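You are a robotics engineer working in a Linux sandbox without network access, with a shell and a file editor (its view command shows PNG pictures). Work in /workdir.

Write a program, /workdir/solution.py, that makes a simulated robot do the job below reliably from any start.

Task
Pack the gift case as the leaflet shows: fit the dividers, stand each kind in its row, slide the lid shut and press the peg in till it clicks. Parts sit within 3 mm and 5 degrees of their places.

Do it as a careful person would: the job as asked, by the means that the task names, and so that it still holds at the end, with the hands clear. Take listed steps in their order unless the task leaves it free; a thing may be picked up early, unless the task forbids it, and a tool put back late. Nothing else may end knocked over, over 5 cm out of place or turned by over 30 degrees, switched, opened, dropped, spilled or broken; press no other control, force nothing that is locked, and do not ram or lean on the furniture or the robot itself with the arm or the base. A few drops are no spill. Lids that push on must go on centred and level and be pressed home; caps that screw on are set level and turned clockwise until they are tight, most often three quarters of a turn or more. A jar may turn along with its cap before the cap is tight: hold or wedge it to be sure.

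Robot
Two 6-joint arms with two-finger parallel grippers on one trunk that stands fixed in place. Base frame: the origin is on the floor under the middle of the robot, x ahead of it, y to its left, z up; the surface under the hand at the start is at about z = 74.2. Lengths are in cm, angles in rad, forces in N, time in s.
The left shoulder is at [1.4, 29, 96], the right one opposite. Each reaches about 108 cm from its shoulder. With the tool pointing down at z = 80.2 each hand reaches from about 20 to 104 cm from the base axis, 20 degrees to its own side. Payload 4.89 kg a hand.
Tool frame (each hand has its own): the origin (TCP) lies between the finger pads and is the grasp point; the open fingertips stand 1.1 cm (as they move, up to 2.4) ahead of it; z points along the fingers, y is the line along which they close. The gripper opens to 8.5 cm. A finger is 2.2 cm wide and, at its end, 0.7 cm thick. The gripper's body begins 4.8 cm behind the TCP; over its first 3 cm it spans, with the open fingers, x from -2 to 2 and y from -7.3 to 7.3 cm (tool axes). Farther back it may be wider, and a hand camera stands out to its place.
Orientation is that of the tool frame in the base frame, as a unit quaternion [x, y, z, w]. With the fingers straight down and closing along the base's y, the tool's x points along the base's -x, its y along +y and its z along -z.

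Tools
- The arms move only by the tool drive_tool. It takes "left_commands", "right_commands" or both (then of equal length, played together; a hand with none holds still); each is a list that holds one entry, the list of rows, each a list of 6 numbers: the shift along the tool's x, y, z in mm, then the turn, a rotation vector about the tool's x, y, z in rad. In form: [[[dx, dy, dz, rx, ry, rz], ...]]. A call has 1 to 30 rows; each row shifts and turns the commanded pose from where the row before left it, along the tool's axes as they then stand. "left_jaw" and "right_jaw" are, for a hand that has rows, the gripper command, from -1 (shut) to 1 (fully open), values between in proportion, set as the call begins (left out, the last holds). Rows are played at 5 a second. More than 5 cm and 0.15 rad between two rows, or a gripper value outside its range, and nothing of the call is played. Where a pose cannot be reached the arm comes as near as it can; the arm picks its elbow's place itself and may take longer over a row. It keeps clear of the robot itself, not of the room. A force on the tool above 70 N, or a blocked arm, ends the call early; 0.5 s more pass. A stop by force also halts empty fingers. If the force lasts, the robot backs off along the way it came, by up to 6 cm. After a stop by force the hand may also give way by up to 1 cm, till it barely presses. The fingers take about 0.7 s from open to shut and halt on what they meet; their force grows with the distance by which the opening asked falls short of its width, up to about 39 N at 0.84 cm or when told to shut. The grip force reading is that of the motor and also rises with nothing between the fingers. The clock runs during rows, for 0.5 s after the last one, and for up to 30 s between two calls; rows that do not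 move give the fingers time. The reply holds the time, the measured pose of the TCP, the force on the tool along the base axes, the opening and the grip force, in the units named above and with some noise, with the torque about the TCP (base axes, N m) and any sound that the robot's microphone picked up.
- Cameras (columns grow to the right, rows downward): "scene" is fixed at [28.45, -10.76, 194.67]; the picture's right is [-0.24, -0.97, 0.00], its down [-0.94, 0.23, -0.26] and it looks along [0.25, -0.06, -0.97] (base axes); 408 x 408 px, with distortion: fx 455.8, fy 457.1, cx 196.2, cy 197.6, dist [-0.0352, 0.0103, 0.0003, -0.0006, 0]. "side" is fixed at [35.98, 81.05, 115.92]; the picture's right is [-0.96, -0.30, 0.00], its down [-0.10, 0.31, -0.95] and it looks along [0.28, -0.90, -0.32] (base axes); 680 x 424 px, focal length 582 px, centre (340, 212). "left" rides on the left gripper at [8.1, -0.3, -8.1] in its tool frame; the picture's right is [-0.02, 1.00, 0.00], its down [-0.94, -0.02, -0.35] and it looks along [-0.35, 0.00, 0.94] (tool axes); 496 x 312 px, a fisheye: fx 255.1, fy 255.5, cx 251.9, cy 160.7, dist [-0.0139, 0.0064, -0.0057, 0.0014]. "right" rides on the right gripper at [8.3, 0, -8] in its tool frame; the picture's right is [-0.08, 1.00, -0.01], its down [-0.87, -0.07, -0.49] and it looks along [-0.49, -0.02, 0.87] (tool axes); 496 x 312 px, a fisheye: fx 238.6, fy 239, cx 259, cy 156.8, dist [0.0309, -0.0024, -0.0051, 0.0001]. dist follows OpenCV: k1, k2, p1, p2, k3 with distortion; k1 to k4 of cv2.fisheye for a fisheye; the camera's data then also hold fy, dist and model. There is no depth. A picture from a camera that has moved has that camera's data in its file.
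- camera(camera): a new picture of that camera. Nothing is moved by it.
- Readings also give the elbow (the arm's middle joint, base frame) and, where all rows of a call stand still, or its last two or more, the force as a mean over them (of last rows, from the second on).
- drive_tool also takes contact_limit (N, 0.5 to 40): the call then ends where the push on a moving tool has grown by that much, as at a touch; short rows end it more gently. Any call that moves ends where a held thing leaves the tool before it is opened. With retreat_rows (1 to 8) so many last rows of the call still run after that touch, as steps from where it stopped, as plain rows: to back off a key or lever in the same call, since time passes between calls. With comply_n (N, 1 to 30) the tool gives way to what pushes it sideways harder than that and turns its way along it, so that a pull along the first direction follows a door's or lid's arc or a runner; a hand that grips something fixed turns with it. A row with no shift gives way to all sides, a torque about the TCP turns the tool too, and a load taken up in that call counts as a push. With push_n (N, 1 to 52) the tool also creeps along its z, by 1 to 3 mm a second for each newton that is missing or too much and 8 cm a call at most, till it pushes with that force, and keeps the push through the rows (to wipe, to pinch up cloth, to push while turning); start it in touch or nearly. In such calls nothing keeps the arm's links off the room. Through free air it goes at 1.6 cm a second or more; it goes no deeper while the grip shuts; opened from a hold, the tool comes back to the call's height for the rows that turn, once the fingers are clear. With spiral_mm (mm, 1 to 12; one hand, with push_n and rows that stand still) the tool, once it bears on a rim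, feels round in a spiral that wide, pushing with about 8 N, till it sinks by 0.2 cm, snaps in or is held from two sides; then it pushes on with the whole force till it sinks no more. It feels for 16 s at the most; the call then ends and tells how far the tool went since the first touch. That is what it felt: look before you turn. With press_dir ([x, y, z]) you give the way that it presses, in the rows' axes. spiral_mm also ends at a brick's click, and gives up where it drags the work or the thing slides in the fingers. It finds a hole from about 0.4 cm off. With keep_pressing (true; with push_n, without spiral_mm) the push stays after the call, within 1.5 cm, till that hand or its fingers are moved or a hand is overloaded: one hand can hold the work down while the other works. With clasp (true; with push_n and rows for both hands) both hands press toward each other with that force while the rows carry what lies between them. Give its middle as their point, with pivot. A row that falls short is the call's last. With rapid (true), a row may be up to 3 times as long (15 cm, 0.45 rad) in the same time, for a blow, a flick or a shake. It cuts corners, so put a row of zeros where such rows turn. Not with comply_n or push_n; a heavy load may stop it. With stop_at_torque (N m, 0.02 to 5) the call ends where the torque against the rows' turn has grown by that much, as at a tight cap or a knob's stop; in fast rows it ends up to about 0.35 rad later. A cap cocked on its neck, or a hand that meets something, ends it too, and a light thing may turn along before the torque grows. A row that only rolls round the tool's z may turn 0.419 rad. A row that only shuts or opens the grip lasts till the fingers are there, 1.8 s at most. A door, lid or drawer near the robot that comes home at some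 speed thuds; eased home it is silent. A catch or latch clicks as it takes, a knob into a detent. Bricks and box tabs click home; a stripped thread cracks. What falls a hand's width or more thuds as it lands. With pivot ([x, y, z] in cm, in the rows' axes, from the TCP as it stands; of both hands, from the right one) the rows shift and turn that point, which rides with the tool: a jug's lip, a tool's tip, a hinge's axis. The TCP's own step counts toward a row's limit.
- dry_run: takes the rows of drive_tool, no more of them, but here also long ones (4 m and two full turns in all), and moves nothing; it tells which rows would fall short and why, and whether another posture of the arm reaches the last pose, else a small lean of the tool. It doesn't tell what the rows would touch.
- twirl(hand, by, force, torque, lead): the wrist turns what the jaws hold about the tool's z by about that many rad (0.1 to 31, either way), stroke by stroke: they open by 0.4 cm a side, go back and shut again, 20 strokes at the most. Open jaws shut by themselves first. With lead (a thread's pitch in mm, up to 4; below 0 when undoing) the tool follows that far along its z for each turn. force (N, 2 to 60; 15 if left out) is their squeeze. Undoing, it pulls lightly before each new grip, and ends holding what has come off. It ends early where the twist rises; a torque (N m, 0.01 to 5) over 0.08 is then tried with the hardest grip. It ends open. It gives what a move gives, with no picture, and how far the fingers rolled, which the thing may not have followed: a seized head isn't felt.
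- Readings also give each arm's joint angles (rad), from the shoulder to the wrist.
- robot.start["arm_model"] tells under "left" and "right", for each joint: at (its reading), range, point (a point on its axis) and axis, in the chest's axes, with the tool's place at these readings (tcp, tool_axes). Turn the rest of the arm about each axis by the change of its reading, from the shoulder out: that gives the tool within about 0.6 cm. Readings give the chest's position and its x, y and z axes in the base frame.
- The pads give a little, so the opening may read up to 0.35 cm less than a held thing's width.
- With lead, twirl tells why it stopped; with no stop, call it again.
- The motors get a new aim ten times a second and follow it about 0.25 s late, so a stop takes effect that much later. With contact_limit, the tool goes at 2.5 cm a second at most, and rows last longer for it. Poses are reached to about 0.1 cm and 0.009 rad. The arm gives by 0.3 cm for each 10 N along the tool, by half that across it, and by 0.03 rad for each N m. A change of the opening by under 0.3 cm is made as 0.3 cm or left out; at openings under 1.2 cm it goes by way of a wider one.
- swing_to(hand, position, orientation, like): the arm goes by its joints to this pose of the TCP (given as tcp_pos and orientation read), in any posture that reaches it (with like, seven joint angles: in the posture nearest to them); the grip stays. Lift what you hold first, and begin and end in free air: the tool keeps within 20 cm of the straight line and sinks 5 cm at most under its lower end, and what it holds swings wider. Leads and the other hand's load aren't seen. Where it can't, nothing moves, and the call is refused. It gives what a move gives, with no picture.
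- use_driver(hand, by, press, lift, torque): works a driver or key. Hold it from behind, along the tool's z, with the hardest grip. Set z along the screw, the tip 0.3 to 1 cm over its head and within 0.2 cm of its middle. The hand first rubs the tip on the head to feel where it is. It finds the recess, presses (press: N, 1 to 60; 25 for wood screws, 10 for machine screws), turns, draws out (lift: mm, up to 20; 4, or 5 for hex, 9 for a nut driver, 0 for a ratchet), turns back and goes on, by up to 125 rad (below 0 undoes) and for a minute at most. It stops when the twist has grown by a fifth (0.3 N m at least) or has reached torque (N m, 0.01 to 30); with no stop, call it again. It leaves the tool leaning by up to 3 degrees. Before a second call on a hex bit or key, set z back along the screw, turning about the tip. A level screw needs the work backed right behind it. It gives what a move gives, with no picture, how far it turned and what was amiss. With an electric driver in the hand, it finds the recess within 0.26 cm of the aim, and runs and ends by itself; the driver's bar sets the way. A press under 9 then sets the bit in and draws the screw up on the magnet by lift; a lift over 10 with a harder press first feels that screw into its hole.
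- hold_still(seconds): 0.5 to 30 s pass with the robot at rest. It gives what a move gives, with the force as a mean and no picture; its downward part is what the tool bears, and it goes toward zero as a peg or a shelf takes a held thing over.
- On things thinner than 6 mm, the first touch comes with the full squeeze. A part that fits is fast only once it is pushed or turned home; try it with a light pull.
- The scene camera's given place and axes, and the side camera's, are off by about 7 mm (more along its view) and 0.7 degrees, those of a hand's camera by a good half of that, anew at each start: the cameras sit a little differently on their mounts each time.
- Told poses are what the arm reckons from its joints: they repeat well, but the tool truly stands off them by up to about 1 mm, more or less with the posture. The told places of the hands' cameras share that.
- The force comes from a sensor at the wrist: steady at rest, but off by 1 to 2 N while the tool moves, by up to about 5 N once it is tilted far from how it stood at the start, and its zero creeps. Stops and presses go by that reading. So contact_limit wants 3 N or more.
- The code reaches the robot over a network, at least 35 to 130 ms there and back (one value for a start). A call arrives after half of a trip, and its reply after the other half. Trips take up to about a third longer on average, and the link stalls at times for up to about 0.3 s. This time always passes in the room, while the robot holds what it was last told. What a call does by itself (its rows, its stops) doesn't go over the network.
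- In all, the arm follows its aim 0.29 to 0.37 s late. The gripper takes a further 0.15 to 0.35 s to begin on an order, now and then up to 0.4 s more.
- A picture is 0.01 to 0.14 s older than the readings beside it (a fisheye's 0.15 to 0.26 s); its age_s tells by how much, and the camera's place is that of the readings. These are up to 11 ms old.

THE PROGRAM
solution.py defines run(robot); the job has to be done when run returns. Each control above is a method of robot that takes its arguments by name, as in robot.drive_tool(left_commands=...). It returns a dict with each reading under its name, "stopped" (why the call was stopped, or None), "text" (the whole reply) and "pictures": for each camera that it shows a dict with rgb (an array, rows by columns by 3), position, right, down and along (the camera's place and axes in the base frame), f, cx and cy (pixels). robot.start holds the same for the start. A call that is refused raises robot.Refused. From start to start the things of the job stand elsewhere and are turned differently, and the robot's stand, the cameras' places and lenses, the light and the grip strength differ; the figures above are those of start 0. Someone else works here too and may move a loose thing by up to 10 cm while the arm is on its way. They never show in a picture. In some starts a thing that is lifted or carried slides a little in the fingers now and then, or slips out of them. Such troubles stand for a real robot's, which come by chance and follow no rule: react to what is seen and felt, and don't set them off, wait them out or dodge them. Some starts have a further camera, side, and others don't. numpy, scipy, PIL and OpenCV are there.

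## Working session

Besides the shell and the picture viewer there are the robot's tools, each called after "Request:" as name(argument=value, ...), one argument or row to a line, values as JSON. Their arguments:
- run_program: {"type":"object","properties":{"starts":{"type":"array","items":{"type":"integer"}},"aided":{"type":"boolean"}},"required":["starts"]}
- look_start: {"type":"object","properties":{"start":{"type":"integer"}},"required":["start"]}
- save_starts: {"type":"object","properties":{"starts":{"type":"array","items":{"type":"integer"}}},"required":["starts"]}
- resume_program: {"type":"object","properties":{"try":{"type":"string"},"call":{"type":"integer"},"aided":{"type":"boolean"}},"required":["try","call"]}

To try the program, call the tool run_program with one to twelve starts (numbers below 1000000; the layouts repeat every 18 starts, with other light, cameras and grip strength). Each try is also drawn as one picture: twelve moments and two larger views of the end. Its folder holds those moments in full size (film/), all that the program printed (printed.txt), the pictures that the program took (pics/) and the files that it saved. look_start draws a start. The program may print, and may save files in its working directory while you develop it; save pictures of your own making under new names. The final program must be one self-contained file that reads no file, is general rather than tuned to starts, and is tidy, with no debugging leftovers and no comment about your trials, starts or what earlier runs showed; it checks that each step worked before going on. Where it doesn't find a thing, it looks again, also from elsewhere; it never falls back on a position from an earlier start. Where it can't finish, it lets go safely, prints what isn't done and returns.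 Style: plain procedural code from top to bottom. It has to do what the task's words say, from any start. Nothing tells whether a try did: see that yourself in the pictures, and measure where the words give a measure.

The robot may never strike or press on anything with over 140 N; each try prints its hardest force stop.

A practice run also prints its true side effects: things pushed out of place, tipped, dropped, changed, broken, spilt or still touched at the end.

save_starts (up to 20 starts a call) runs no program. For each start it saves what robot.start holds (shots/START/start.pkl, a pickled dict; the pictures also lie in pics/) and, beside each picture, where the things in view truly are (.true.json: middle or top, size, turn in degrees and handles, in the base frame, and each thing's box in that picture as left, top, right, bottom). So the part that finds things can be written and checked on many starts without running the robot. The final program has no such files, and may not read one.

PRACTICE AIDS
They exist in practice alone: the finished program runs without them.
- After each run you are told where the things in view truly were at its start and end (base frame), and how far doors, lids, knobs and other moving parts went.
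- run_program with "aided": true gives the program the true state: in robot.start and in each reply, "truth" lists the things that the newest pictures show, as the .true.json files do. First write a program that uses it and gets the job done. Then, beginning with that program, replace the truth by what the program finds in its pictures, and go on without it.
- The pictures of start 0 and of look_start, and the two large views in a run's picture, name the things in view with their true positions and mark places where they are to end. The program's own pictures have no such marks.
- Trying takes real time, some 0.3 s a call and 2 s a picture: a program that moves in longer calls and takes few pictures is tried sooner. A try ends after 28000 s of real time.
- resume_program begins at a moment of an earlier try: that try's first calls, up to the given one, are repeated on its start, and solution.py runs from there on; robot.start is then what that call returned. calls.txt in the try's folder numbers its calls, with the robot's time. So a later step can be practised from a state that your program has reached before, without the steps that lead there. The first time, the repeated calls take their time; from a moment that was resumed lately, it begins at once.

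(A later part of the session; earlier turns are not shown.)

```bash
cd /workdir; cat dev/src/40_plan.py
```

```text
# ---------------------------------------------------------------- planning

ORDER = ("long divider", "short divider", "bottle", "jar", "tin", "lid", "peg")
APPROACH = 3.3
LID_TRAVEL = 23.6


def crowding(points, margins, things, least=0.1):
    """A cost for each set of points that grows as they near the things, the table or the wall, and is infinite on touch."""
    points = points.astype(np.float32)
    gaps = [(points[..., 2] - margins).min(1) - now.table + 0.1, now.wall[2] - (points[..., :2] @ now.wall[:2] + margins).max(1)]
    for thing in things:
        corners = points_of(thing.pose, thing.shape.points)
        low, high = corners.min(0) - 2.5, corners.max(0) + 2.5
        which, index = np.nonzero(points[..., 2] < high[2] + margins)
        near, spare = points[which, index], margins[index]
        close = ((near[:, :2] > low[:2] - spare[:, None]) & (near[:, :2] < high[:2] + spare[:, None])).all(1)
        if close.any():
            for solid, gap in zip(thing.shape.solids, distances(thing, near[close])):
                gaps.append(np.full(len(points), 9.0))
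                np.minimum.at(gaps[-1], which[close], gap - spare[close] - solid.margin)
    return np.where(np.min(gaps, 0) > least, (2.5 * ramp(np.array(gaps), 1.2, 0) ** 3).sum(0), np.inf)


def hand_crowding(hand, poses, width, things, load=(), **limit):
    """The crowding of gripper, wrist and forearm, and of any points that ride with the tool."""
    form, arm = gripper_shape(round(float(width), 1)), posture(hand, poses)
    carried = np.vstack([form.points, np.reshape(load, (-1, 3))])
    joints = np.stack([arm.wrist, arm.knuckle, arm.forearm_end, (2 * arm.forearm_end + arm.elbow) / 3], 1)
    return crowding(np.concatenate([points_of(poses, carried / now.scale), joints], 1),
                    np.r_[form.margins, np.zeros(len(load)), np.full(4, 7.0)], things, **limit)


def pinches(face, width, depth, pitches, offsets=(0,), awkward=0.0):
    """Grips that reach a depth past a face (z out of it, y across the jaws): tool pose, width and awkwardness."""
    grips = []
    for pitch, offset in grid(sorted({*pitches, *np.negative(pitches)}), offsets):
        pad = face @ shift(z=1.1 * (np.cos(pitch) + 0.7 * np.sin(abs(pitch))) - depth * now.scale) @ turn(y=pitch)
        grips.append((pad @ FINGERS_DOWN @ shift(offset, 0, 1.1 - tip_ahead(width * now.scale)), width * now.scale,
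                      awkward + abs(pitch) + pitch ** 2 + 1.5 * offset ** 2))
    return grips


def corner_grip(height, width, pitch, yaw):
    """Only a corner of the pads can reach a peg that lies on the table, if the hand is to stand it up."""
    beyond, width = 0.9 * now.scale - 0.2, width * now.scale
    corner = shift(-beyond, 0, height * now.scale - beyond / np.tan(2 * pitch)) @ turn(y=pitch)
    return corner @ shift(1.1 * np.sign(np.cos(pitch))) @ turn(z=yaw) @ FINGERS_DOWN @ shift(z=-tip_ahead(width)), width, 0.0


def usual_grips(kind):
    grips = []
    if kind in ROWS:
        radius, top = TURNED[kind][-1][2:]
        for depth, awkward in {"bottle": [(1.5, 0)], "jar": [(1.25, 0)], "tin": [(1.9, 0), (1.5, 0.2), (1.2, 0.6)]}[kind]:
            grips += pinches(spot(z=top), 2 * radius, depth, (0, 0.14), (-0.65, -0.35, 0, 0.35, 0.65), awkward)
            grips += pinches(spot(z=top), 2 * radius, depth, (0.3, 0.55, 0.8), awkward=awkward)
    elif kind in DIVIDER_END:
        grips += pinches(spot(-1.0, 0, DIVIDER_TOP), 0.3, 2.4, (0, 0.2, 0.4))
    elif kind == "lid":
        for yaw in (0, np.pi):
            grips += pinches(spot(z=HANDLE_TOP) @ turn(z=yaw), 2.0, 1.8, (0, 0.25, 0.5, 0.75))
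            if 2 * HANDLE_X * now.scale < FULL_OPENING - 0.4:
                grips += pinches(spot(z=HANDLE_TOP) @ turn(z=yaw + np.pi / 2), 2 * HANDLE_X, 1.7, (0.3, 0.55, 0.8), awkward=2.0)
    elif kind == "case":
        for yaw in (0, np.pi):
            grips += pinches(spot((CLOSED_END - INNER_X) / 2, 0, RIM) @ turn(z=yaw + np.pi / 2), 1.17, 3.2, (0, 0.3, 0.6))
            for y in (-1, 1):
                grips += pinches(spot(0, y * (INNER_Y + OUTER_Y) / 2, RIM) @ turn(z=yaw), 1.17, 3.2, (0, 0.3, 0.6))
    elif kind == "rack":
        for x, y, yaw in grid([-COMB_X, COMB_X], [-3.45, 0, 3.45], [-np.pi / 2, np.pi / 2]):
            grips += pinches(spot(x, y, COMB_TOP) @ turn(z=yaw), 1.6, 0.95, (0, 0.25, 0.5))
    else:
        grips += [corner_grip(2.85, 1.8, pitch, yaw) for pitch, yaw in [(0.55, np.pi), (0.7, np.pi), (0.87, 0), (1.02, 0)]]
        # These grips only serve to move the peg to a better place.
        for yaw in (0, np.pi):
            side = turn(y=np.pi / 2) @ turn(z=yaw)
            grips += pinches(spot(0.9, 0, 2.7) @ side, 1.8, 1.6, (0, 0.4))
            grips += pinches(spot(0.9, 0, 0.55) @ side, 0.8, 1.6, (0,), awkward=2.0)
            grips += pinches(spot(0.9, 0, 1.817) @ side @ turn(z=np.pi / 2), 3.633, 1.6, (0,), awkward=1.0)
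    return grips


def rescue_grips(kind):
    """Further grips for things that have fallen."""
    grips = []
    for yaw in (0, np.pi):
        if kind in ROWS:
            radius, _, _, shoulder = TURNED[kind][0]
            grips += pinches(turn(y=np.pi) @ turn(z=yaw), 2 * radius, 2.0, (0, 0.4, 0.8), awkward=1.0)
            for z in (1.6, 3.6, shoulder - 1.0):
                grips += pinches(spot(radius, 0, z) @ turn(y=np.pi / 2) @ turn(z=yaw), 2 * radius, 3.5, (0, 0.4, 0.7), awkward=0.5)
        elif kind in DIVIDER_END:
            side = np.cos(yaw)
            grips += pinches(spot(side * DIVIDER_END[kind], 0, DIVIDER_TOP / 2) @ turn(y=side * np.pi / 2), 0.3, 3.0, (0, 0.4, 0.8), awkward=2.0)
            for x in (-7.5, -5.3, 1.0, 5.3, 7.5):
                grips += pinches(spot(x, 0, DIVIDER_TOP * (side > 0)) @ turn(y=yaw), 0.3, 2.4, (0, 0.45), awkward=0.25 * abs(x))
                face = spot(x, -0.15 * side, DIVIDER_TOP / 2) @ turn(x=side * np.pi / 2)
                grips += pinches(face, DIVIDER_TOP, 1.2, (0, 0.5), awkward=2.0 + 0.2 * abs(abs(x) - 5.3))
                grips += pinches(face, DIVIDER_TOP, 0.25, (0,), awkward=3.0 + 0.2 * abs(abs(x) - 5.3))
        elif kind == "peg":
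            grips.append(corner_grip(0.35, 0.8, 0.75 * np.pi, yaw))
    return grips


def holds_for(thing):
    """Ways to hold a thing: the tool's poses on it (grips by spins), and each grip's width and awkwardness."""
    grips, widths, awkward = map(np.array, zip(*usual_grips(thing.kind), *(rescue_grips(thing.kind) if thing.astray else [])))
    return spins_of(thing.kind) @ grips[:, None], widths, awkward


def spins_of(kind):
    """The turns about a thing's own axis that leave it as it was."""
    count = 72 if kind in TURNED else 2 if kind in DIVIDER_END else 1
    return np.array([turn(z=angle) for angle in np.arange(count) * 2 * np.pi / count])


def efforts(hand, thing, pose, holds, widths, slack=0.4, ignored=()):
    """What it costs to take a thing from a pose, or put it there, with each hold, the jaws open by slack."""
    way, things = way_out(thing, pose), [other for other in others(thing) if other not in ignored]
    tools = way[:, None, None] @ holds
    arm = posture(hand, tools)
    spare, roll = arm.spare.min(0), abs(arm.roll).max(0)
    turning = abs(arm.yaw[0] - posture(hand, now.aim[hand]).yaw)
    cost = 1.5 / (1 + abs(spare)) + 0.05 * roll ** 2 + 0.12 * turning + 2 * ramp(roll, 2.6, 3.0)
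    cant = abs(tools[0, ..., 2, 1])
    cost += 2 * cant
    cost[(spare < 0.4) | (cant > (0.85 if thing.astray else 0.05)) | (tools[0, ..., 2, 2] > -0.45)] = np.inf
    for stage in tools[way[:, 2, 3] < way[0, 2, 3] + 1]:
        for width in np.unique(widths):
            chosen = np.isfinite(cost) & (widths == width)[:, None]
            wide = min(width + slack, FULL_OPENING)
            if chosen.any():
                cost[chosen] += hand_crowding(hand, stage[chosen] @ shift(z=tip_ahead(width) - tip_ahead(wide)), wide, things)
    return cost


def in_case(pose):
    x, y, z = apply(inverse(now.case.pose), pose[:3, 3]) / now.scale
    return CLOSED_END < x < OPEN_END and abs(y) < OUTER_Y and z < GROOVE + PLATE


def way_out(thing, pose):
    """The poses that a thing passes as it leaves this one, or, read backward, as it gets there."""
    if thing.kind in ("case", "rack"):
        motion = np.r_[(thing.pose - pose)[:2, 3], wrap(heading(thing.pose) - heading(pose))]
        count = 2 + int(length(motion * [0.5, 0.5, 8]))
        return nudged(pose, shift(*pose[:3, 3]), ON_TABLE, np.linspace(0 * motion, motion, count))
    if not in_case(pose) or thing.kind == "peg":
        return np.array([pose, shift(z=APPROACH) @ pose])
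    if thing.kind == "lid":
        return np.array([pose, pose @ spot(LID_TRAVEL / 2), pose @ spot(LID_TRAVEL), pose @ spot(LID_TRAVEL, 0, 3)])
    return np.array([pose, shift(z=now.table + RIM * now.scale + 2 - heights_of(thing, pose).min()) @ pose])


def hands_at(thing, pose):
    """The hands that can take a thing from this pose, or put it there."""
    holds, widths, _ = holds_for(thing)
    return [hand for hand in HANDS if np.isfinite(efforts(hand, thing, pose, holds, widths)).any()]


def best_plan(thing, goal, start=None, hands=HANDS):
    """The easiest way for one hand to take a thing to a goal in one grip, or None. Without a goal, just to pick it up."""
    start = thing.pose if start is None else start
    holds, widths, awkward = holds_for(thing)
    slacks, plans = (2.4, 1.4, 0.7, 0.4), []
    for hand in hands:
        places = np.zeros(holds.shape[:2]) if goal is None else efforts(hand, thing, goal, holds, widths, ignored=riders(thing))
        if np.isfinite(places).any():
            picks = np.array([efforts(hand, thing, start, holds, widths, slack) + 0.8 / slack for slack in slacks])
            costs = awkward + picks.min((0, 2)) + places.min(1)
            grip = np.argmin(costs)
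            slack, spin = np.unravel_index(np.argmin(picks[:, grip]), picks[:, grip].shape)
            plans.append(SimpleNamespace(cost=costs[grip], hand=hand, width=widths[grip], hold=holds[grip, spin],
                                         wide=min(widths[grip] + slacks[slack], FULL_OPENING),
                                         spin=holds[grip, np.argmin(places[grip])] @ inverse(holds[grip, spin])))
    return min((plan for plan in plans if np.isfinite(plan.cost)), key=lambda plan: plan.cost, default=None)


def riders(thing):
    """The things that go along when this one is moved."""
    if thing.kind == "rack":
        return [other for other in now.things if other.kind in DIVIDER_END and not (other.packed or other.astray)]
    return [other for other in now.things if other.packed and thing is now.case]


def note_moved(thing, pose):
    for other in riders(thing):
        other.pose = pose @ inverse(thing.pose) @ other.pose
    thing.pose = pose


def resting_pose(kind, lying=False):
    """How a kind of thing rests on a surface through the origin."""
    if kind == "peg" or lying and kind in ROWS:
        return spot(z=max(section[0] for section in TURNED[kind])) @ turn(y=np.pi / 2) @ spot(*-SHAPES[kind].middle)
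    return spot(z=0.15) @ turn(x=np.pi / 2) if lying and kind in DIVIDER_END else np.eye(4)


def floor_room(thing, poses, things):
    """How much room a thing has to the given things and to the table's edge in each of many poses."""
    cells = grid(np.arange(0, 140, 0.5), np.arange(-100, 100, 0.5), [now.table + 0.5]).reshape(280, 400, 3)
    room = np.float32(np.minimum(room_at(cells, things), inside_table(cells)))
    low, high = thing.shape.points.min(0), thing.shape.points.max(0)
    broad = thing.kind in ("case", "rack", "lid")
    footprint = grid(*np.linspace(low[:2], high[:2], 12).T, [0]) if broad else thing.shape.points[::3]
    return sample(room, 2 * points_of(poses, footprint)[..., 1::-1] + [200, 0]).min(-1)


def free_places(thing, keep_clear=(), lying=False):
    """Poses on the bare table with room for a thing, the handiest for both arms first."""
    yaws = [0] if thing.kind in ROWS and not lying else np.arange(0, 6.2, np.pi / 6)
    poses = nudged(shift(z=now.table) @ resting_pose(thing.kind, lying), np.eye(4), ON_TABLE,
                   grid(np.arange(35, 100, 2.5), np.arange(-70, 70, 2.5), yaws))
    room = floor_room(thing, poses, others(thing) + list(keep_clear))
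    reach = np.max([length(poses[:, :2, 3] - now.shoulder[hand][:2]) for hand in HANDS], 0)
    cost = np.maximum(reach, 80) + 0.15 * length(poses[:, :3, 3] - thing.pose[:3, 3]) - 3 * np.minimum(room, 5)
    return poses[room > 1.5][np.argsort(cost[room > 1.5])][:125 * len(yaws)]


def drag_places(thing):
    """Poses to which the case or the rack can be dragged, those that take the least work first."""
    steps = np.arange(-20, 21, 2.5)
    motions = grid(steps, steps, np.linspace(-1.8, 1.8, 19) if thing is now.case else [0])
    ways = np.array([nudged(thing.pose, shift(*thing.pose[:3, 3]), ON_TABLE, part * motions) for part in np.linspace(0, 1, 7)])
    fixed = [other for other in others(thing) if other.kind not in TURNED and other not in riders(thing)]
    room = floor_room(thing, ways, fixed)
    free = (room[1:] > np.minimum(room[0], 1.2)).all(0)
    work = length(motions * [1, 1, 12])
    for other in now.things:
        if other.kind in TURNED and not other.packed:
            work[free] += 8 * (floor_room(thing, ways[1:, free], [other]).min(0) < 1)
    return ways[-1, free][np.argsort(work[free])]


def seats(kind):
    """The places of a kind of thing in the case."""
    if kind == "long divider":
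        return [spot(0, y, FLOOR) for y in (-CELL_Y / 2, CELL_Y / 2)]
    if kind == "short divider":
        return [spot(x, 0, FLOOR) @ turn(z=np.pi / 2) for x in (-CELL_X / 2, CELL_X / 2)]
    if kind in ROWS:
        return [spot(x, ROWS[kind], FLOOR) for x in (-CELL_X, CELL_X, 0)]
    return [spot(HOLE_X - LID_HOLE_X, 0, GROOVE) if kind == "lid" else spot(HOLE_X, 0, PEG_SET)]


def nearest_hand(point):
    return min(HANDS, key=lambda hand: length(point - now.shoulder[hand]))


def hands_near(point):
    return [hand for hand in HANDS if hand == nearest_hand(point) or length(point - now.shoulder[hand]) < 90]


def workable(pose):
    """Whether everything that is still to be packed can get to its seat, with the case standing at this pose."""
    case, things, tall = now.case, now.things, all_of("leaflet") + all_of("clutter")
    # Dividers and lid are hard to pass from one hand to the other.
    sources = {"lid": all_of("lid"), **dict.fromkeys(DIVIDER_END, all_of("rack"))}
    parts = [new_thing(kind, pose @ seat) for kind in ORDER for seat in seats(kind)]
    now.case, lid = new_thing("case", pose), parts[-2]
    possible = room_at(points_of(way_out(lid, lid.pose), lid.shape.points), tall).min() > 1
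    for index in sorted(range(sum(thing.packed and not thing.astray for thing in things), len(parts)), key=lambda k: (parts[k].kind in ROWS, -k)):
        part, now.things = parts[index], [now.case, *tall, *parts[:index]]
        possible = possible and any(all(hand in hands_near(middle_of(source)) for source in sources.get(part.kind, []))
                                    for hand in hands_at(part, part.pose))
    now.case, now.things = case, things
    return possible


# ---------------------------------------------------------------- getting about

def parking_place(hand):
    return shift(34, 36 * SIDE[hand], now.table + 40) @ FINGERS_DOWN


def travel(hand, goal, width=None):
    """Up, across over everything and down to the goal; the last part feels its way."""
    held = now.held if now.held and now.held.hand == hand else None
    load = points_of(held.pose, held.thing.shape.points) if held else np.zeros((0, 3))
    things = others(held.thing if held else None)
    wide = max(opening(hand), width or 0)
    carried = np.vstack([gripper_shape(round(min(opening(hand), wide if width is None else width), 1)).points, load])
    tops = [heights_of(thing, thing.pose).max() for thing in things if thing.astray]
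    safe = max([now.table + RIM * now.scale, *tops]) + (3.5 if held else 2.2)

    def raised(pose, more=0.0, nearer=0.0, off_wall=0.0):
        inward = nearer * unit((now.shoulder[hand] - pose[:3, 3])[:2]) - off_wall * now.wall[:2]
        return within_reach(hand, shift(*inward, max(0, safe + more - apply(pose, carried)[:, 2].min())) @ pose)

    start, routes = now.aim[hand], []
    for detour in [(0, 0, 0), (2, 0, 0), (2, 6, 0), (4, 14, 0), (9, 22, 0), (2, 0, 12), (4, 6, 25)]:
        route = [raised(start), raised(start, *detour), raised(goal, *detour), raised(goal)]
        poses = np.array([pose for a, b in zip(route, route[1:]) for pose in between(hand, a, b, 4.5)])
        cost = np.minimum(hand_crowding(hand, poses, min(wide, FULL_OPENING), things, load), 20)
        routes.append((cost.sum() + 100 * (~reaches(hand, poses, 0.15)).sum() + 0.1 * sum(detour), route))
    route = min(routes, key=lambda route: route[0])[1]
    stopped = move(hand, route[0]) or move(hand, *route[1:], width=width) or move(hand, goal, step=1.0, contact_limit=7)
    if stopped:
        raise Trouble("the %s hand was stopped on its way: %s" % (hand, stopped))


def park(*hands):
    for hand in hands:
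        if length((now.aim[hand] - parking_place(hand))[:3, 3]) > 3:
            travel(hand, parking_place(hand))


def look_at(hand, point, distance, yaw=None, lean=0.0, aside=0.0, back=2.0):
    """A picture of a point from an empty hand that stands a distance off it, or None if it can't stand there.

    The yaw counts from the direction in which the arm reaches out; left out, it stays about as it is.
    """
    out = point - now.shoulder[hand]
    bearing = np.arctan2(out[1], out[0])
    if yaw is None:
        yaw = np.clip(wrap(heading(now.aim[hand] @ FINGERS_DOWN) - bearing), -2.2, 2.2)
    pose = shift(*point) @ turn(z=bearing) @ turn(y=-lean) @ turn(z=yaw) @ FINGERS_DOWN
    pose = within_reach(hand, pose @ shift(back, aside, -distance), point)
    if not reaches(hand, pose) or np.isinf(hand_crowding(hand, pose[None], FULL_OPENING, now.things, least=1.0)):
        return None
    park(OTHER[hand])
    travel(hand, pose, FULL_OPENING)
    return take(hand)


def free_hands(point):
    """The hands that hold nothing, the one that is nearer to a point first."""
    return sorted((hand for hand in HANDS if not (now.held and now.held.hand == hand)),
                  key=lambda hand: length(now.aim[hand][:3, 3] - point))
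```

```bash
cd /workdir; cat dev/src/50_find.py dev/src/55_locate.py dev/src/57_fallen.py
```

```text
# ---------------------------------------------------------------- finding things

# How many there are of each kind, and the score from which a sighting counts.
WANTED = {"lid": (1, 2.6), "leaflet": (1, 2.0), "rack": (1, 0.8), "block": (1, 2.0),
          "bottle": (3, 1.95), "jar": (3, 2.0), "tin": (3, 2.0), "peg": (1, 2.45)}


def all_of(*kinds):
    return [thing for thing in now.things if thing.kind in kinds]


def loose(kind):
    return [thing for thing in all_of(kind) if thing.astray or not thing.packed]


def sightings(view, kind):
    """Candidates for a kind of thing on the free parts of the table."""
    size = SHAPES[kind].size
    step = 1.3 if size > 8 else 0.5
    places = grid(np.arange(15, 135, step), np.arange(-110, 90, step), [now.table])
    places = places[(inside_table(places) > -4) & (room_at(places, now.things) > 0.2)]
    rest = resting_pose(kind)
    yaws = {"leaflet": np.arange(-1.3, 1.3, 0.12), "rack": np.arange(0, 3.1, np.pi / 18)}.get(kind, np.arange(0, 6.2, np.pi / 18))
    yaws = yaws if kind not in TURNED else yaws[::2] if tilt_of(rest) else [0]
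    return search(view, kind, places, [turn(z=yaw) @ rest for yaw in yaws], 1.2 * step + 0.2, 12)


def note_table(cells):
    """The table's outline: its front edge is where the bare top sets in most sharply. A wall runs along its right end."""
    marks, steps = np.arange(0, 90, 0.5), []
    for angle in np.arange(-0.9, 0.9, 0.005):
        counts = np.searchsorted(np.sort(cells @ [np.cos(angle), np.sin(angle)]), marks)
        rise = counts[8:] - 2 * counts[4:-4] + counts[:-8]
        steps.append((rise.max(), np.cos(angle), np.sin(angle), marks[4 + rise.argmax()]))
    _, x, y, front = max(steps)
    cells = cells[cells @ [x, y] > front]
    now.table_edges = ConvexHull(cells).equations
    now.wall = np.array([y, -x, np.percentile(cells @ [y, -x], 99.9)])


def map_table(view):
    """Finds the table's outline. Returns a plan of cells and which of them show something other than bare table."""
    cells = grid(np.arange(5, 165, 0.5), np.arange(-130, 110, 0.5), [now.table]).reshape(320, 480, 3)
    pixels, eye = project(view, cells), camera_pose(view)[:3, 3]
    seen, rays = in_picture(view, pixels), unit(cells - eye)
    for hand in HANDS:
        arm = posture(hand, tool(hand))
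        for point in outline([tool(hand)[:3, 3], arm.wrist, arm.knuckle, arm.forearm_end, arm.elbow], False, 6)[:, :3]:
            seen &= (rays @ (point - eye)) ** 2 < length(point - eye) ** 2 - 10 ** 2
    bare = cv2.medianBlur(np.uint8(sample(view.tints["table"], pixels) > 0.6), 5)
    _, labels, stats, _ = cv2.connectedComponentsWithStats(cv2.morphologyEx(bare * seen, cv2.MORPH_OPEN, np.ones((5, 5))))
    top = (labels > 0) & (stats[labels, cv2.CC_STAT_AREA] > 400) & np.isin(labels, labels[length(cells - now.case.pose[:3, 3]) < 28])
    note_table(cells[top][:, :2])
    return cells, seen & (bare == 0) & (sample(view.tints["shade"], pixels) < 0.5) & (inside_table(cells) > 1)


def note_clutter(view, cells, covered):
    """Whatever else stands on the table is an obstacle; the wider it is, the taller it is taken to be."""
    odd = np.uint8(covered & (sample(unexplained(view), project(view, cells)) > 0))
    count, labels = cv2.connectedComponents(cv2.morphologyEx(odd, cv2.MORPH_OPEN, np.ones((3, 3))))
    for label in range(1, count):
        blob = cells[labels == label]
        width = 0.5 * np.sqrt(len(blob))
        if room_at(blob, now.things).max() > 2.5 and 2 < width < 18:
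            middle, size, angle = cv2.minAreaRect(np.float32(blob[:, :2]))
            corners = cv2.boxPoints(((0, 0), np.add(size, 0.5) / now.scale, angle))
            form = shape([loft(*[np.c_[corners, np.full(4, z)] for z in (0, max(3, 2 * width - 5.5))], 0.02 * width ** 2)])
            now.things.append(new_thing("clutter", shift(*middle, now.table), form))


def admit(candidates):
    """Takes in the good sightings of things that are still missing."""
    for thing in sorted(candidates, key=lambda thing: -thing.score):
        count, needed = WANTED[thing.kind]
        if thing.score > needed and len(all_of(thing.kind)) < count and room_at(middle_of(thing), now.things) > 0.8:
            now.things.append(thing)
            if thing.kind == "rack":
                now.things += [new_thing("long divider", thing.pose @ spot(0, y, RACK_FLOOR)) for y in RACK_SLOTS]


def missing():
    return [kind for kind in WANTED if len(all_of(kind)) < WANTED[kind][0]]


def survey():
    """Takes stock of the table with the scene camera, both arms out of the way."""
    park(*HANDS)
    view = take("scene")
    now.things = [thing for thing in now.things if thing.packed or thing.astray
                  or thing.kind in ("case", "rack", *DIVIDER_END) or now.held and now.held.thing is thing]
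    cells, covered = map_table(view)
    for kinds in (["lid"], ["leaflet"], ["rack"], [*ROWS, "block"], ["peg"]):
        admit([thing for kind in kinds if kind in missing() for thing in sightings(view, kind)
               if sum(ghost.kind == kind and length(middle_of(ghost) - middle_of(thing)) < 1.5 for ghost in now.ruled_out) < 2])
    note_clutter(view, cells, covered)


def find_case():
    """The case as the scene camera shows it, not yet sure of its size or of which end is open."""
    park(*HANDS)
    view, places = take("scene"), grid(np.arange(35, 125, 1.5), np.arange(-90, 70, 1.5), [now.table])
    attitudes, found = [turn(z=yaw) for yaw in np.arange(0, 3.1, np.pi / 18)], []
    for now.scale in (0.94, 1.0, 1.06):
        found += [(thing, now.scale) for thing in search(view, "case", places, attitudes, 2.1, 8)]
    if not found:
        raise Trouble("the case is not to be seen")
    now.case, now.scale = max(found, key=lambda pair: pair[0].score)
    now.things = [now.case]


def traced(view, pose, doubt=2.4):
    """A stand-in for the case that is fitted freely to one picture."""
    stand_in = new_thing("case", pose)
    match(view, stand_in, doubt, axes=STANDING)
    stand_in.score = match(view, stand_in, 2.4, axes=STANDING) + fit([view], stand_in, axes=range(6), spans=(4, 2.5, 1.5))
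    return stand_in


def upright(pose):
    return shift(*pose[:3, 3]) @ turn(z=heading(pose))


def calibrate():
    """Looks at the case from many sides: that gives its pose and size, and how each camera sits on its mount."""
    case = now.case
    top = points_of(case.pose, [0, 0, RIM])[0]
    stands = [(19, 0, 0, 0), (17, 0, 0, -12), (17, 0, 0, 12), (13, 1.4, -0.2, 0), (16, 0, 0.6, 0), (9, 0, 0, 0), (13, -1.4, -0.2, 0)]
    views = [view for hand in HANDS for stand in stands if (view := look_at(hand, top, *stand))]
    if len(views) < 4:
        raise Trouble("the case is out of reach")
    ways_round = [[traced(view, case.pose @ turn(z=quarter * np.pi / 2), 4.5) for view in views[::len(views) // 3 + 1]]
                  for quarter in range(4)]
    likeliest = max(ways_round, key=lambda stand_ins: sum(stand_in.score for stand_in in stand_ins))
    case.pose = upright(max(likeliest, key=lambda stand_in: stand_in.score).pose)
    solve([edge_hits(view, traced(view, case.pose), 1.5) for view in views], case, case.pose, STANDING, 4, HANDS, True)
    case.score = fit(views, case, axes=STANDING, spans=(4, 2.5, 1.5), cameras=HANDS, sizing=True)
    if case.score < 0.55:
        raise Trouble("the pictures of the case don't agree")
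    # Each arm reckons its place a little differently: that bias is taken out of its readings.
    for hand in HANDS:
        own, stand_in = [view for view in views if view.camera == hand], new_thing("case", case.pose)
        if len(own) > 3:
            fit(own, stand_in, axes=STANDING, cameras=[hand])
            now.bias[hand] = now.bias[hand] + (stand_in.pose - case.pose)[:3, 3]
            now.aim[hand] = tool(hand)
    now.table = case.pose[2, 3]
    park(*HANDS)
    view, stand_in = take("scene"), new_thing("case", case.pose)
    match(view, stand_in, 3.5)
    solve([edge_hits(view, stand_in, 2)], case, case.pose, (), 1, ["scene"])
    now.things = [case]


def guises(thing):
    """What a thing may turn out to be at a closer look: kind, shape, pose and the score that proves it."""
    kind, form, pose = thing.kind, thing.shape, thing.pose
    if form is FALLEN.get(kind):
        return [(kind, form, pose, 0.9)]
    if kind in DIVIDER_END:
        return [(kind, form, pose, 0.6 if thing.packed else 1.2)]
    if thing.packed:
        return [(kind, form, pose, 1.0)]
    if kind in ROWS:
        return [(kind, SHAPES[kind], pose, 1.7 if kind == "bottle" else 1.9) for kind in ROWS]
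    about = shift(*middle_of(thing))
    return [(kind, form, about @ turn(z=yaw) @ inverse(about) @ pose, 1.7) for yaw in (0, np.pi)]


def find_ends(view, divider):
    """Follows a divider's top edge to both ends: they tell its kind and its middle. Returns how clear the edge is."""
    along = np.arange(-280, 281) * 0.05
    points = points_of(divider.pose, grid(along, [-0.4, 0, 0.4], [DIVIDER_TOP]))
    colours = sample(cv2.GaussianBlur(view.rgb, (0, 0), 0.7), project(view, points)).reshape(-1, 3, 3)
    ridge = length(np.diff(colours - 0.7 * colours.mean(-1, keepdims=True), axis=1)).mean(1)
    evidence = np.minimum(ridge / np.median(ridge[abs(abs(along) - 8) < 1] + 1e-6), 0.75) - 0.375
    evidence *= visible(view, points[1::3], others(divider))
    total, divider.kind, middle = max((evidence[abs(along - middle) < end].sum(), kind, middle)
                                      for kind, end in DIVIDER_END.items() for middle in along[abs(along) < 3])
    divider.shape, divider.pose = SHAPES[divider.kind], divider.pose @ spot(middle)
    return total / (0.375 * (abs(along) < DIVIDER_END[divider.kind]).sum())


def locate(view, thing, doubt=1.2):
    """Measures a thing in a hand's picture. Returns whether it is about where it was thought to be."""
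    trials = [(0, thing.kind, thing.shape, thing.pose)]
    for thing.kind, thing.shape, thing.pose, needed in guises(thing):
        freedom = (thing.pose, (1, 5)) if thing.kind in DIVIDER_END and tilt_of(thing.pose) < 0.2 else ()
        score = match(view, thing, doubt, *freedom) + fit([view], thing, *freedom)
        if score > needed:
            trials.append((score, thing.kind, thing.shape, thing.pose))
    thing.score, thing.kind, thing.shape, thing.pose = max(trials, key=lambda trial: trial[0])
    return thing.score > 0


def locate_case(view, doubt):
    """Measures the case in a hand's picture. Returns whether it was found there."""
    stand_in = new_thing("case", now.case.pose)
    match(view, stand_in, doubt)
    now.case.score = fit([view], stand_in)
    if now.case.score > 0.5:
        note_moved(now.case, stand_in.pose)
    return now.case.score > 0.5


def look_into_case():
    """Measures the case from above; if it has gone, the scene camera finds it first. Returns the hand's picture."""
    for attempt in range(3):
        top = points_of(now.case.pose, [0, 0, RIM])[0]
        view = next((view for hand in free_hands(top) if (view := look_at(hand, top, 15 + 2 * attempt, (None, 0, 0.8)[attempt]))), None)
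        if view and (locate_case(view, 0.3) or locate_case(view, 2.4)):
            return view
        park(*HANDS)
        things, now.things = now.things, []
        places = now.case.pose[:3, 3] + grid(np.arange(-15, 15), np.arange(-15, 15), [0])
        attitudes = [turn(z=heading(now.case.pose) + yaw) for yaw in np.linspace(-0.7, 0.7, 11)]
        found = search(take("scene"), "case", places, attitudes, 1.5, 6)
        now.things = things
        if found:
            note_moved(now.case, found[0].pose)
    raise Trouble("the case can't be measured")


def look_into_rack(rack):
    """Finds the dividers that stand in the rack, with the hand's camera across them so that it sees their ends."""
    top = points_of(rack.pose, [0, 0, RACK_FLOOR + DIVIDER_TOP])[0]
    hand = nearest_hand(top)
    out = top - now.shoulder[hand]
    view = look_at(hand, top, 11, wrap(2 * (heading(rack.pose) - np.arctan2(out[1], out[0])) + np.pi) / 2, back=-1)
    now.things = [thing for thing in now.things if thing not in riders(rack)]
    found = [new_thing("short divider", rack.pose @ spot(0, y, RACK_FLOOR)) for y in np.linspace(-8.6, 8.6, 11) if view]
    for divider in found:
        divider.score = locate(view, divider) and divider.score + find_ends(view, divider)
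    for divider in sorted(found, key=lambda divider: -divider.score):
        if divider.score > 1.9 and len(all_of(divider.kind)) < 2 and room_at(middle_of(divider), all_of(*DIVIDER_END)) > 2:
            now.things.append(divider)
    if riders(rack) and len(all_of(*DIVIDER_END)) == 4:
        offsets = np.array([inverse(rack.pose) @ divider.pose for divider in riders(rack)])
        x, y = offsets[:, :2, 3].T / now.scale
        aside = y - RACK_SLOTS[abs(y[:, None] - RACK_SLOTS).argmin(1)]
        rack.pose = rack.pose @ spot(x.mean(), aside.mean()) @ turn(z=np.mean([heading(offset) for offset in offsets]))


def find_dividers():
    """Looks into the rack; if dividers are missing there, it may have been moved, and the scene camera looks for it."""
    for rack in all_of("rack"):
        look_into_rack(rack)
        if len(all_of(*DIVIDER_END)) < 4:
            things, now.things = now.things, [thing for thing in others(rack) if thing not in riders(rack)]
            survey()
            for moved in all_of("rack"):
                look_into_rack(moved)
            if len(all_of(*DIVIDER_END)) <= sum(thing.kind in DIVIDER_END for thing in things):
                now.things = things


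# ---------------------------------------------------------------- things that have fallen

def height_map(point):
    """How high the known things reach round a point; gives a function of places."""
    cells = grid(np.arange(-30, 30, 0.4), np.arange(-30, 30, 0.4), np.arange(0, 14, 0.25)).reshape(150, 150, -1, 3)
    near = [thing for thing in now.things if length((middle_of(thing) - point)[:2]) < 25 + thing.shape.size and thing.kind != "clutter"]
    heights = np.float32((cells[..., 2] - 0.15).clip(0) * (room_at(cells + [*point[:2], now.table], near) < 0.25)).max(-1)
    return lambda places: now.table + sample(heights, ((places - point)[..., 1::-1] / 0.4).round() + 75)


def facing(view, poses):
    """The poses of round things, each spun so that its x points toward the camera."""
    x, y, _ = np.einsum("nij,ni->jn", poses[:, :3, :3], view.told[:3, 3] - poses[:, :3, 3])
    return poses @ nudged(np.eye(4), np.eye(4), (5,), np.arctan2(y, x)[:, None])


def likely_poses(views, kind, point):
    """Throws a kind of thing down at random round a point and breeds the throws that agree best with the pictures."""
    form, heights, chance, count = FALLEN[kind], height_map(point), now.chance, 60000
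    low, high = form.points.min(0), form.points.max(0)
    skin = grid(*[np.linspace(a, b, 2 + int((b - a) / max(0.7, (high - low)[1] / 12))) for a, b in zip(low, high)])
    skin = skin[abs(room_at(now.scale * skin, [new_thing(kind, np.eye(4))])) < 0.2] * [0.9, 0.9, 1]
    edges = np.vstack([form.edges] + [outline([(0.1 * r0, side * r0, z0), (0.1 * r1, side * r1, z1)], False, form.size / 30, False)
                                      for r0, z0, r1, z1 in TURNED.get(kind, []) for side in (-1, 1)])
    tips = chance.uniform(-np.pi, np.pi, (count, 3)) * ([1, 0.15, 0.15] if kind == "lid" else [1, 0.3, 1])
    tips[:, 1:] = np.where(chance.random((count, 2)) < 0.5, np.pi / 2 * (tips[:, 1:] / [9, np.pi / 2]).round(), tips[:, 1:])
    throws = np.c_[point + chance.normal(0, 5.5, (count, 3)), tips]
    for spread in (1.6, 1.3, 1.0, 0.7, 0.5, 0.3, 0.2):
        poses = np.tile(np.eye(4), (len(throws), 1, 1))
        poses[:, :3, 3], poses[:, :3, :3] = throws[:, :3], Rotation.from_euler("ZYX", throws[:, 3:]).as_matrix()
        poses = poses @ spot(*-form.middle)
        if spread > 0.6:
            skins = (points_of(part, skin) for part in np.array_split(poses, 20))
            rise = np.concatenate([(heights(points) - points[..., 2]).max(1) for points in skins])
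            poses[:, 2, 3] += rise
            throws[:, 2] += rise
        scores = 0
        for view in views:
            shown = facing(view, poses) if kind in TURNED else poses
            blur = blur_for(0.6 * spread * pixels_per_cm(view, point))
            scores += edge_score(view, shown, chance.choice(edges, 40, replace=False), blur) + tint_score(view, shown, form.patches)
        best = np.argsort(-scores)[:5000]
        # Only one is kept of those that lie alike, so that the first good throw doesn't crowd out the rest.
        niches = np.c_[throws[best, :3] / 2.5, 2 * abs(poses[best, :3, 0 if kind in DIVIDER_END else 2]), 1.5 * poses[best, 2, 2]]
        best = best[np.sort(np.unique(niches.round(), axis=0, return_index=True)[1])][:int(250 * spread)]
        throws = np.repeat(throws[best], 15000 // len(best), 0)
        throws += chance.normal(0, spread, throws.shape) * chance.random((len(throws), 1)) / [1, 1, 1, form.size, form.size, 3]
    return poses[best]


def appraised(views, thing, axes, bonus=0.0):
    """Fits a thing to the pictures and scores it; a pose that is mostly hidden, or taken by a known thing, counts little."""
    form, share = thing.shape, fit(views, thing, axes=axes, spans=(4, 2.5, 1.5))
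    shown = [(view, edges_in(view, thing), patches_in(view, thing) if form is FALLEN[thing.kind] else []) for view in views]
    looks = np.mean([edge_score(view, thing.pose, edges, 0.8) + tint_score(view, thing.pose, patches) for view, edges, patches in shown])
    in_sight = np.mean([len(edges) for _, edges, _ in shown]) / len(form.edges)
    core = points_of(thing.pose, form.middle + 0.7 * (form.points - form.middle))
    taken = (room_at(core, all_of("case", "lid", *TURNED)) < -0.15) | (room_at(core, all_of(*DIVIDER_END)) < 0.15)
    thing.score = (bonus + share + looks) * ramp(in_sight, 0, 0.27) * (taken.mean() < 0.3)
    return thing


def ground_under(pose):
    return now.table + FLOOR * now.scale * in_case(pose)


def squared_up(thing):
    """The pose in which a thing would rest squarely on the ground, if it is near such a pose."""
    up = max([*thing.pose[:3, :3].T, *-thing.pose[:3, :3].T], key=lambda axis: axis[2])
    pivot = shift(*middle_of(thing) + up * np.ptp(heights_of(thing, thing.pose)) / 2.5)
    pose = pivot @ turn(*swing(up, [0, 0, 1])) @ inverse(pivot) @ thing.pose
    gap = heights_of(thing, pose).min() - ground_under(pose)
    return [shift(z=-gap) @ pose] if up[2] > 0.95 and abs(gap) < 0.8 else []


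def examine(views, kind, point):
    """The likeliest sighting, in any attitude, of a kind of thing round a point."""
    form = FALLEN[kind]
    flips = [np.eye(4), spot(*form.middle) @ (turn(z=np.pi) if kind == "lid" else turn(x=np.pi)) @ spot(*-form.middle)]
    trials = [appraised(views, new_thing(kind, pose @ flip, form), range(6))
              for pose in likely_poses(views, kind, point)[:6] for flip in flips]
    trials += [appraised(views, new_thing(kind, pose, form), ON_TABLE, 0.08)
               for trial in sorted(trials, key=lambda trial: -trial.score)[:4] for pose in squared_up(trial)]
    trials += [appraised(views, new_thing(kind, now.case.pose @ seat, None if kind in DIVIDER_END else form), ON_TABLE, 0.08)
               for seat in seats(kind)]
    return max(trials, key=lambda trial: trial.score)


def views_around(point, distance):
    """Pictures of a point from all round."""
    views = []
    for hand in sorted(free_hands(point), key=lambda hand: length(point - now.shoulder[hand])):
        for farther in (distance, distance + 7):
            if len(views) < 3:
                views += [view for yaw in (-2.4, -1.2, 0, 1.2, 2.4) if (view := look_at(hand, point, farther, yaw, back=0.45 * farther - 4))]
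    return views


def likely_places(near):
    """Where a lost thing may lie: where it was last, where the scene camera shows something unknown, then all over."""
    park(*HANDS)
    view, before = take("scene"), all_of("clutter")
    now.things = [thing for thing in now.things if thing not in before]
    note_clutter(view, *map_table(view))
    unknown = sorted((thing.pose[:3, 3] for thing in all_of("clutter")), key=lambda point: length(point - near))
    sweep = grid(range(35, 105, 15), range(-75, 76, 15), [now.table])
    points = [near, *(point for point in unknown if room_at(point, before) > 1), now.case.pose[:3, 3], *unknown,
              *sorted(sweep[inside_table(sweep) > -2], key=lambda point: length(point - near))]
    return [np.r_[point[:2], now.table + 4] for point in points]


def hunt(kind, near):
    """Looks for a lost thing with the hands' cameras; a sighting counts once a closer look bears it out."""
    for point in likely_places(near):
        distance = 20
        for needed in (1.0, 1.15):
            views = views_around(point, distance)
            if len(views) < 2 or (thing := examine(views, kind, point)).score < needed:
                break
            point, distance = middle_of(thing), 8 + thing.shape.size
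        else:
            thing.pose = shift(z=max(0, ground_under(thing.pose) - heights_of(thing, thing.pose).min())) @ thing.pose
            thing.packed, thing.astray = in_case(thing.pose), True
            if kind in ROWS and tilt_of(thing.pose) < 0.001:
                thing.shape = SHAPES[kind]
            now.things = [other for other in now.things if other.kind != "clutter" or room_at(other.pose[:3, 3], [thing]) > 4] + [thing]
            now.lost = None
            return survey()
    raise DeadEnd("no %s is to be found" % kind)
```

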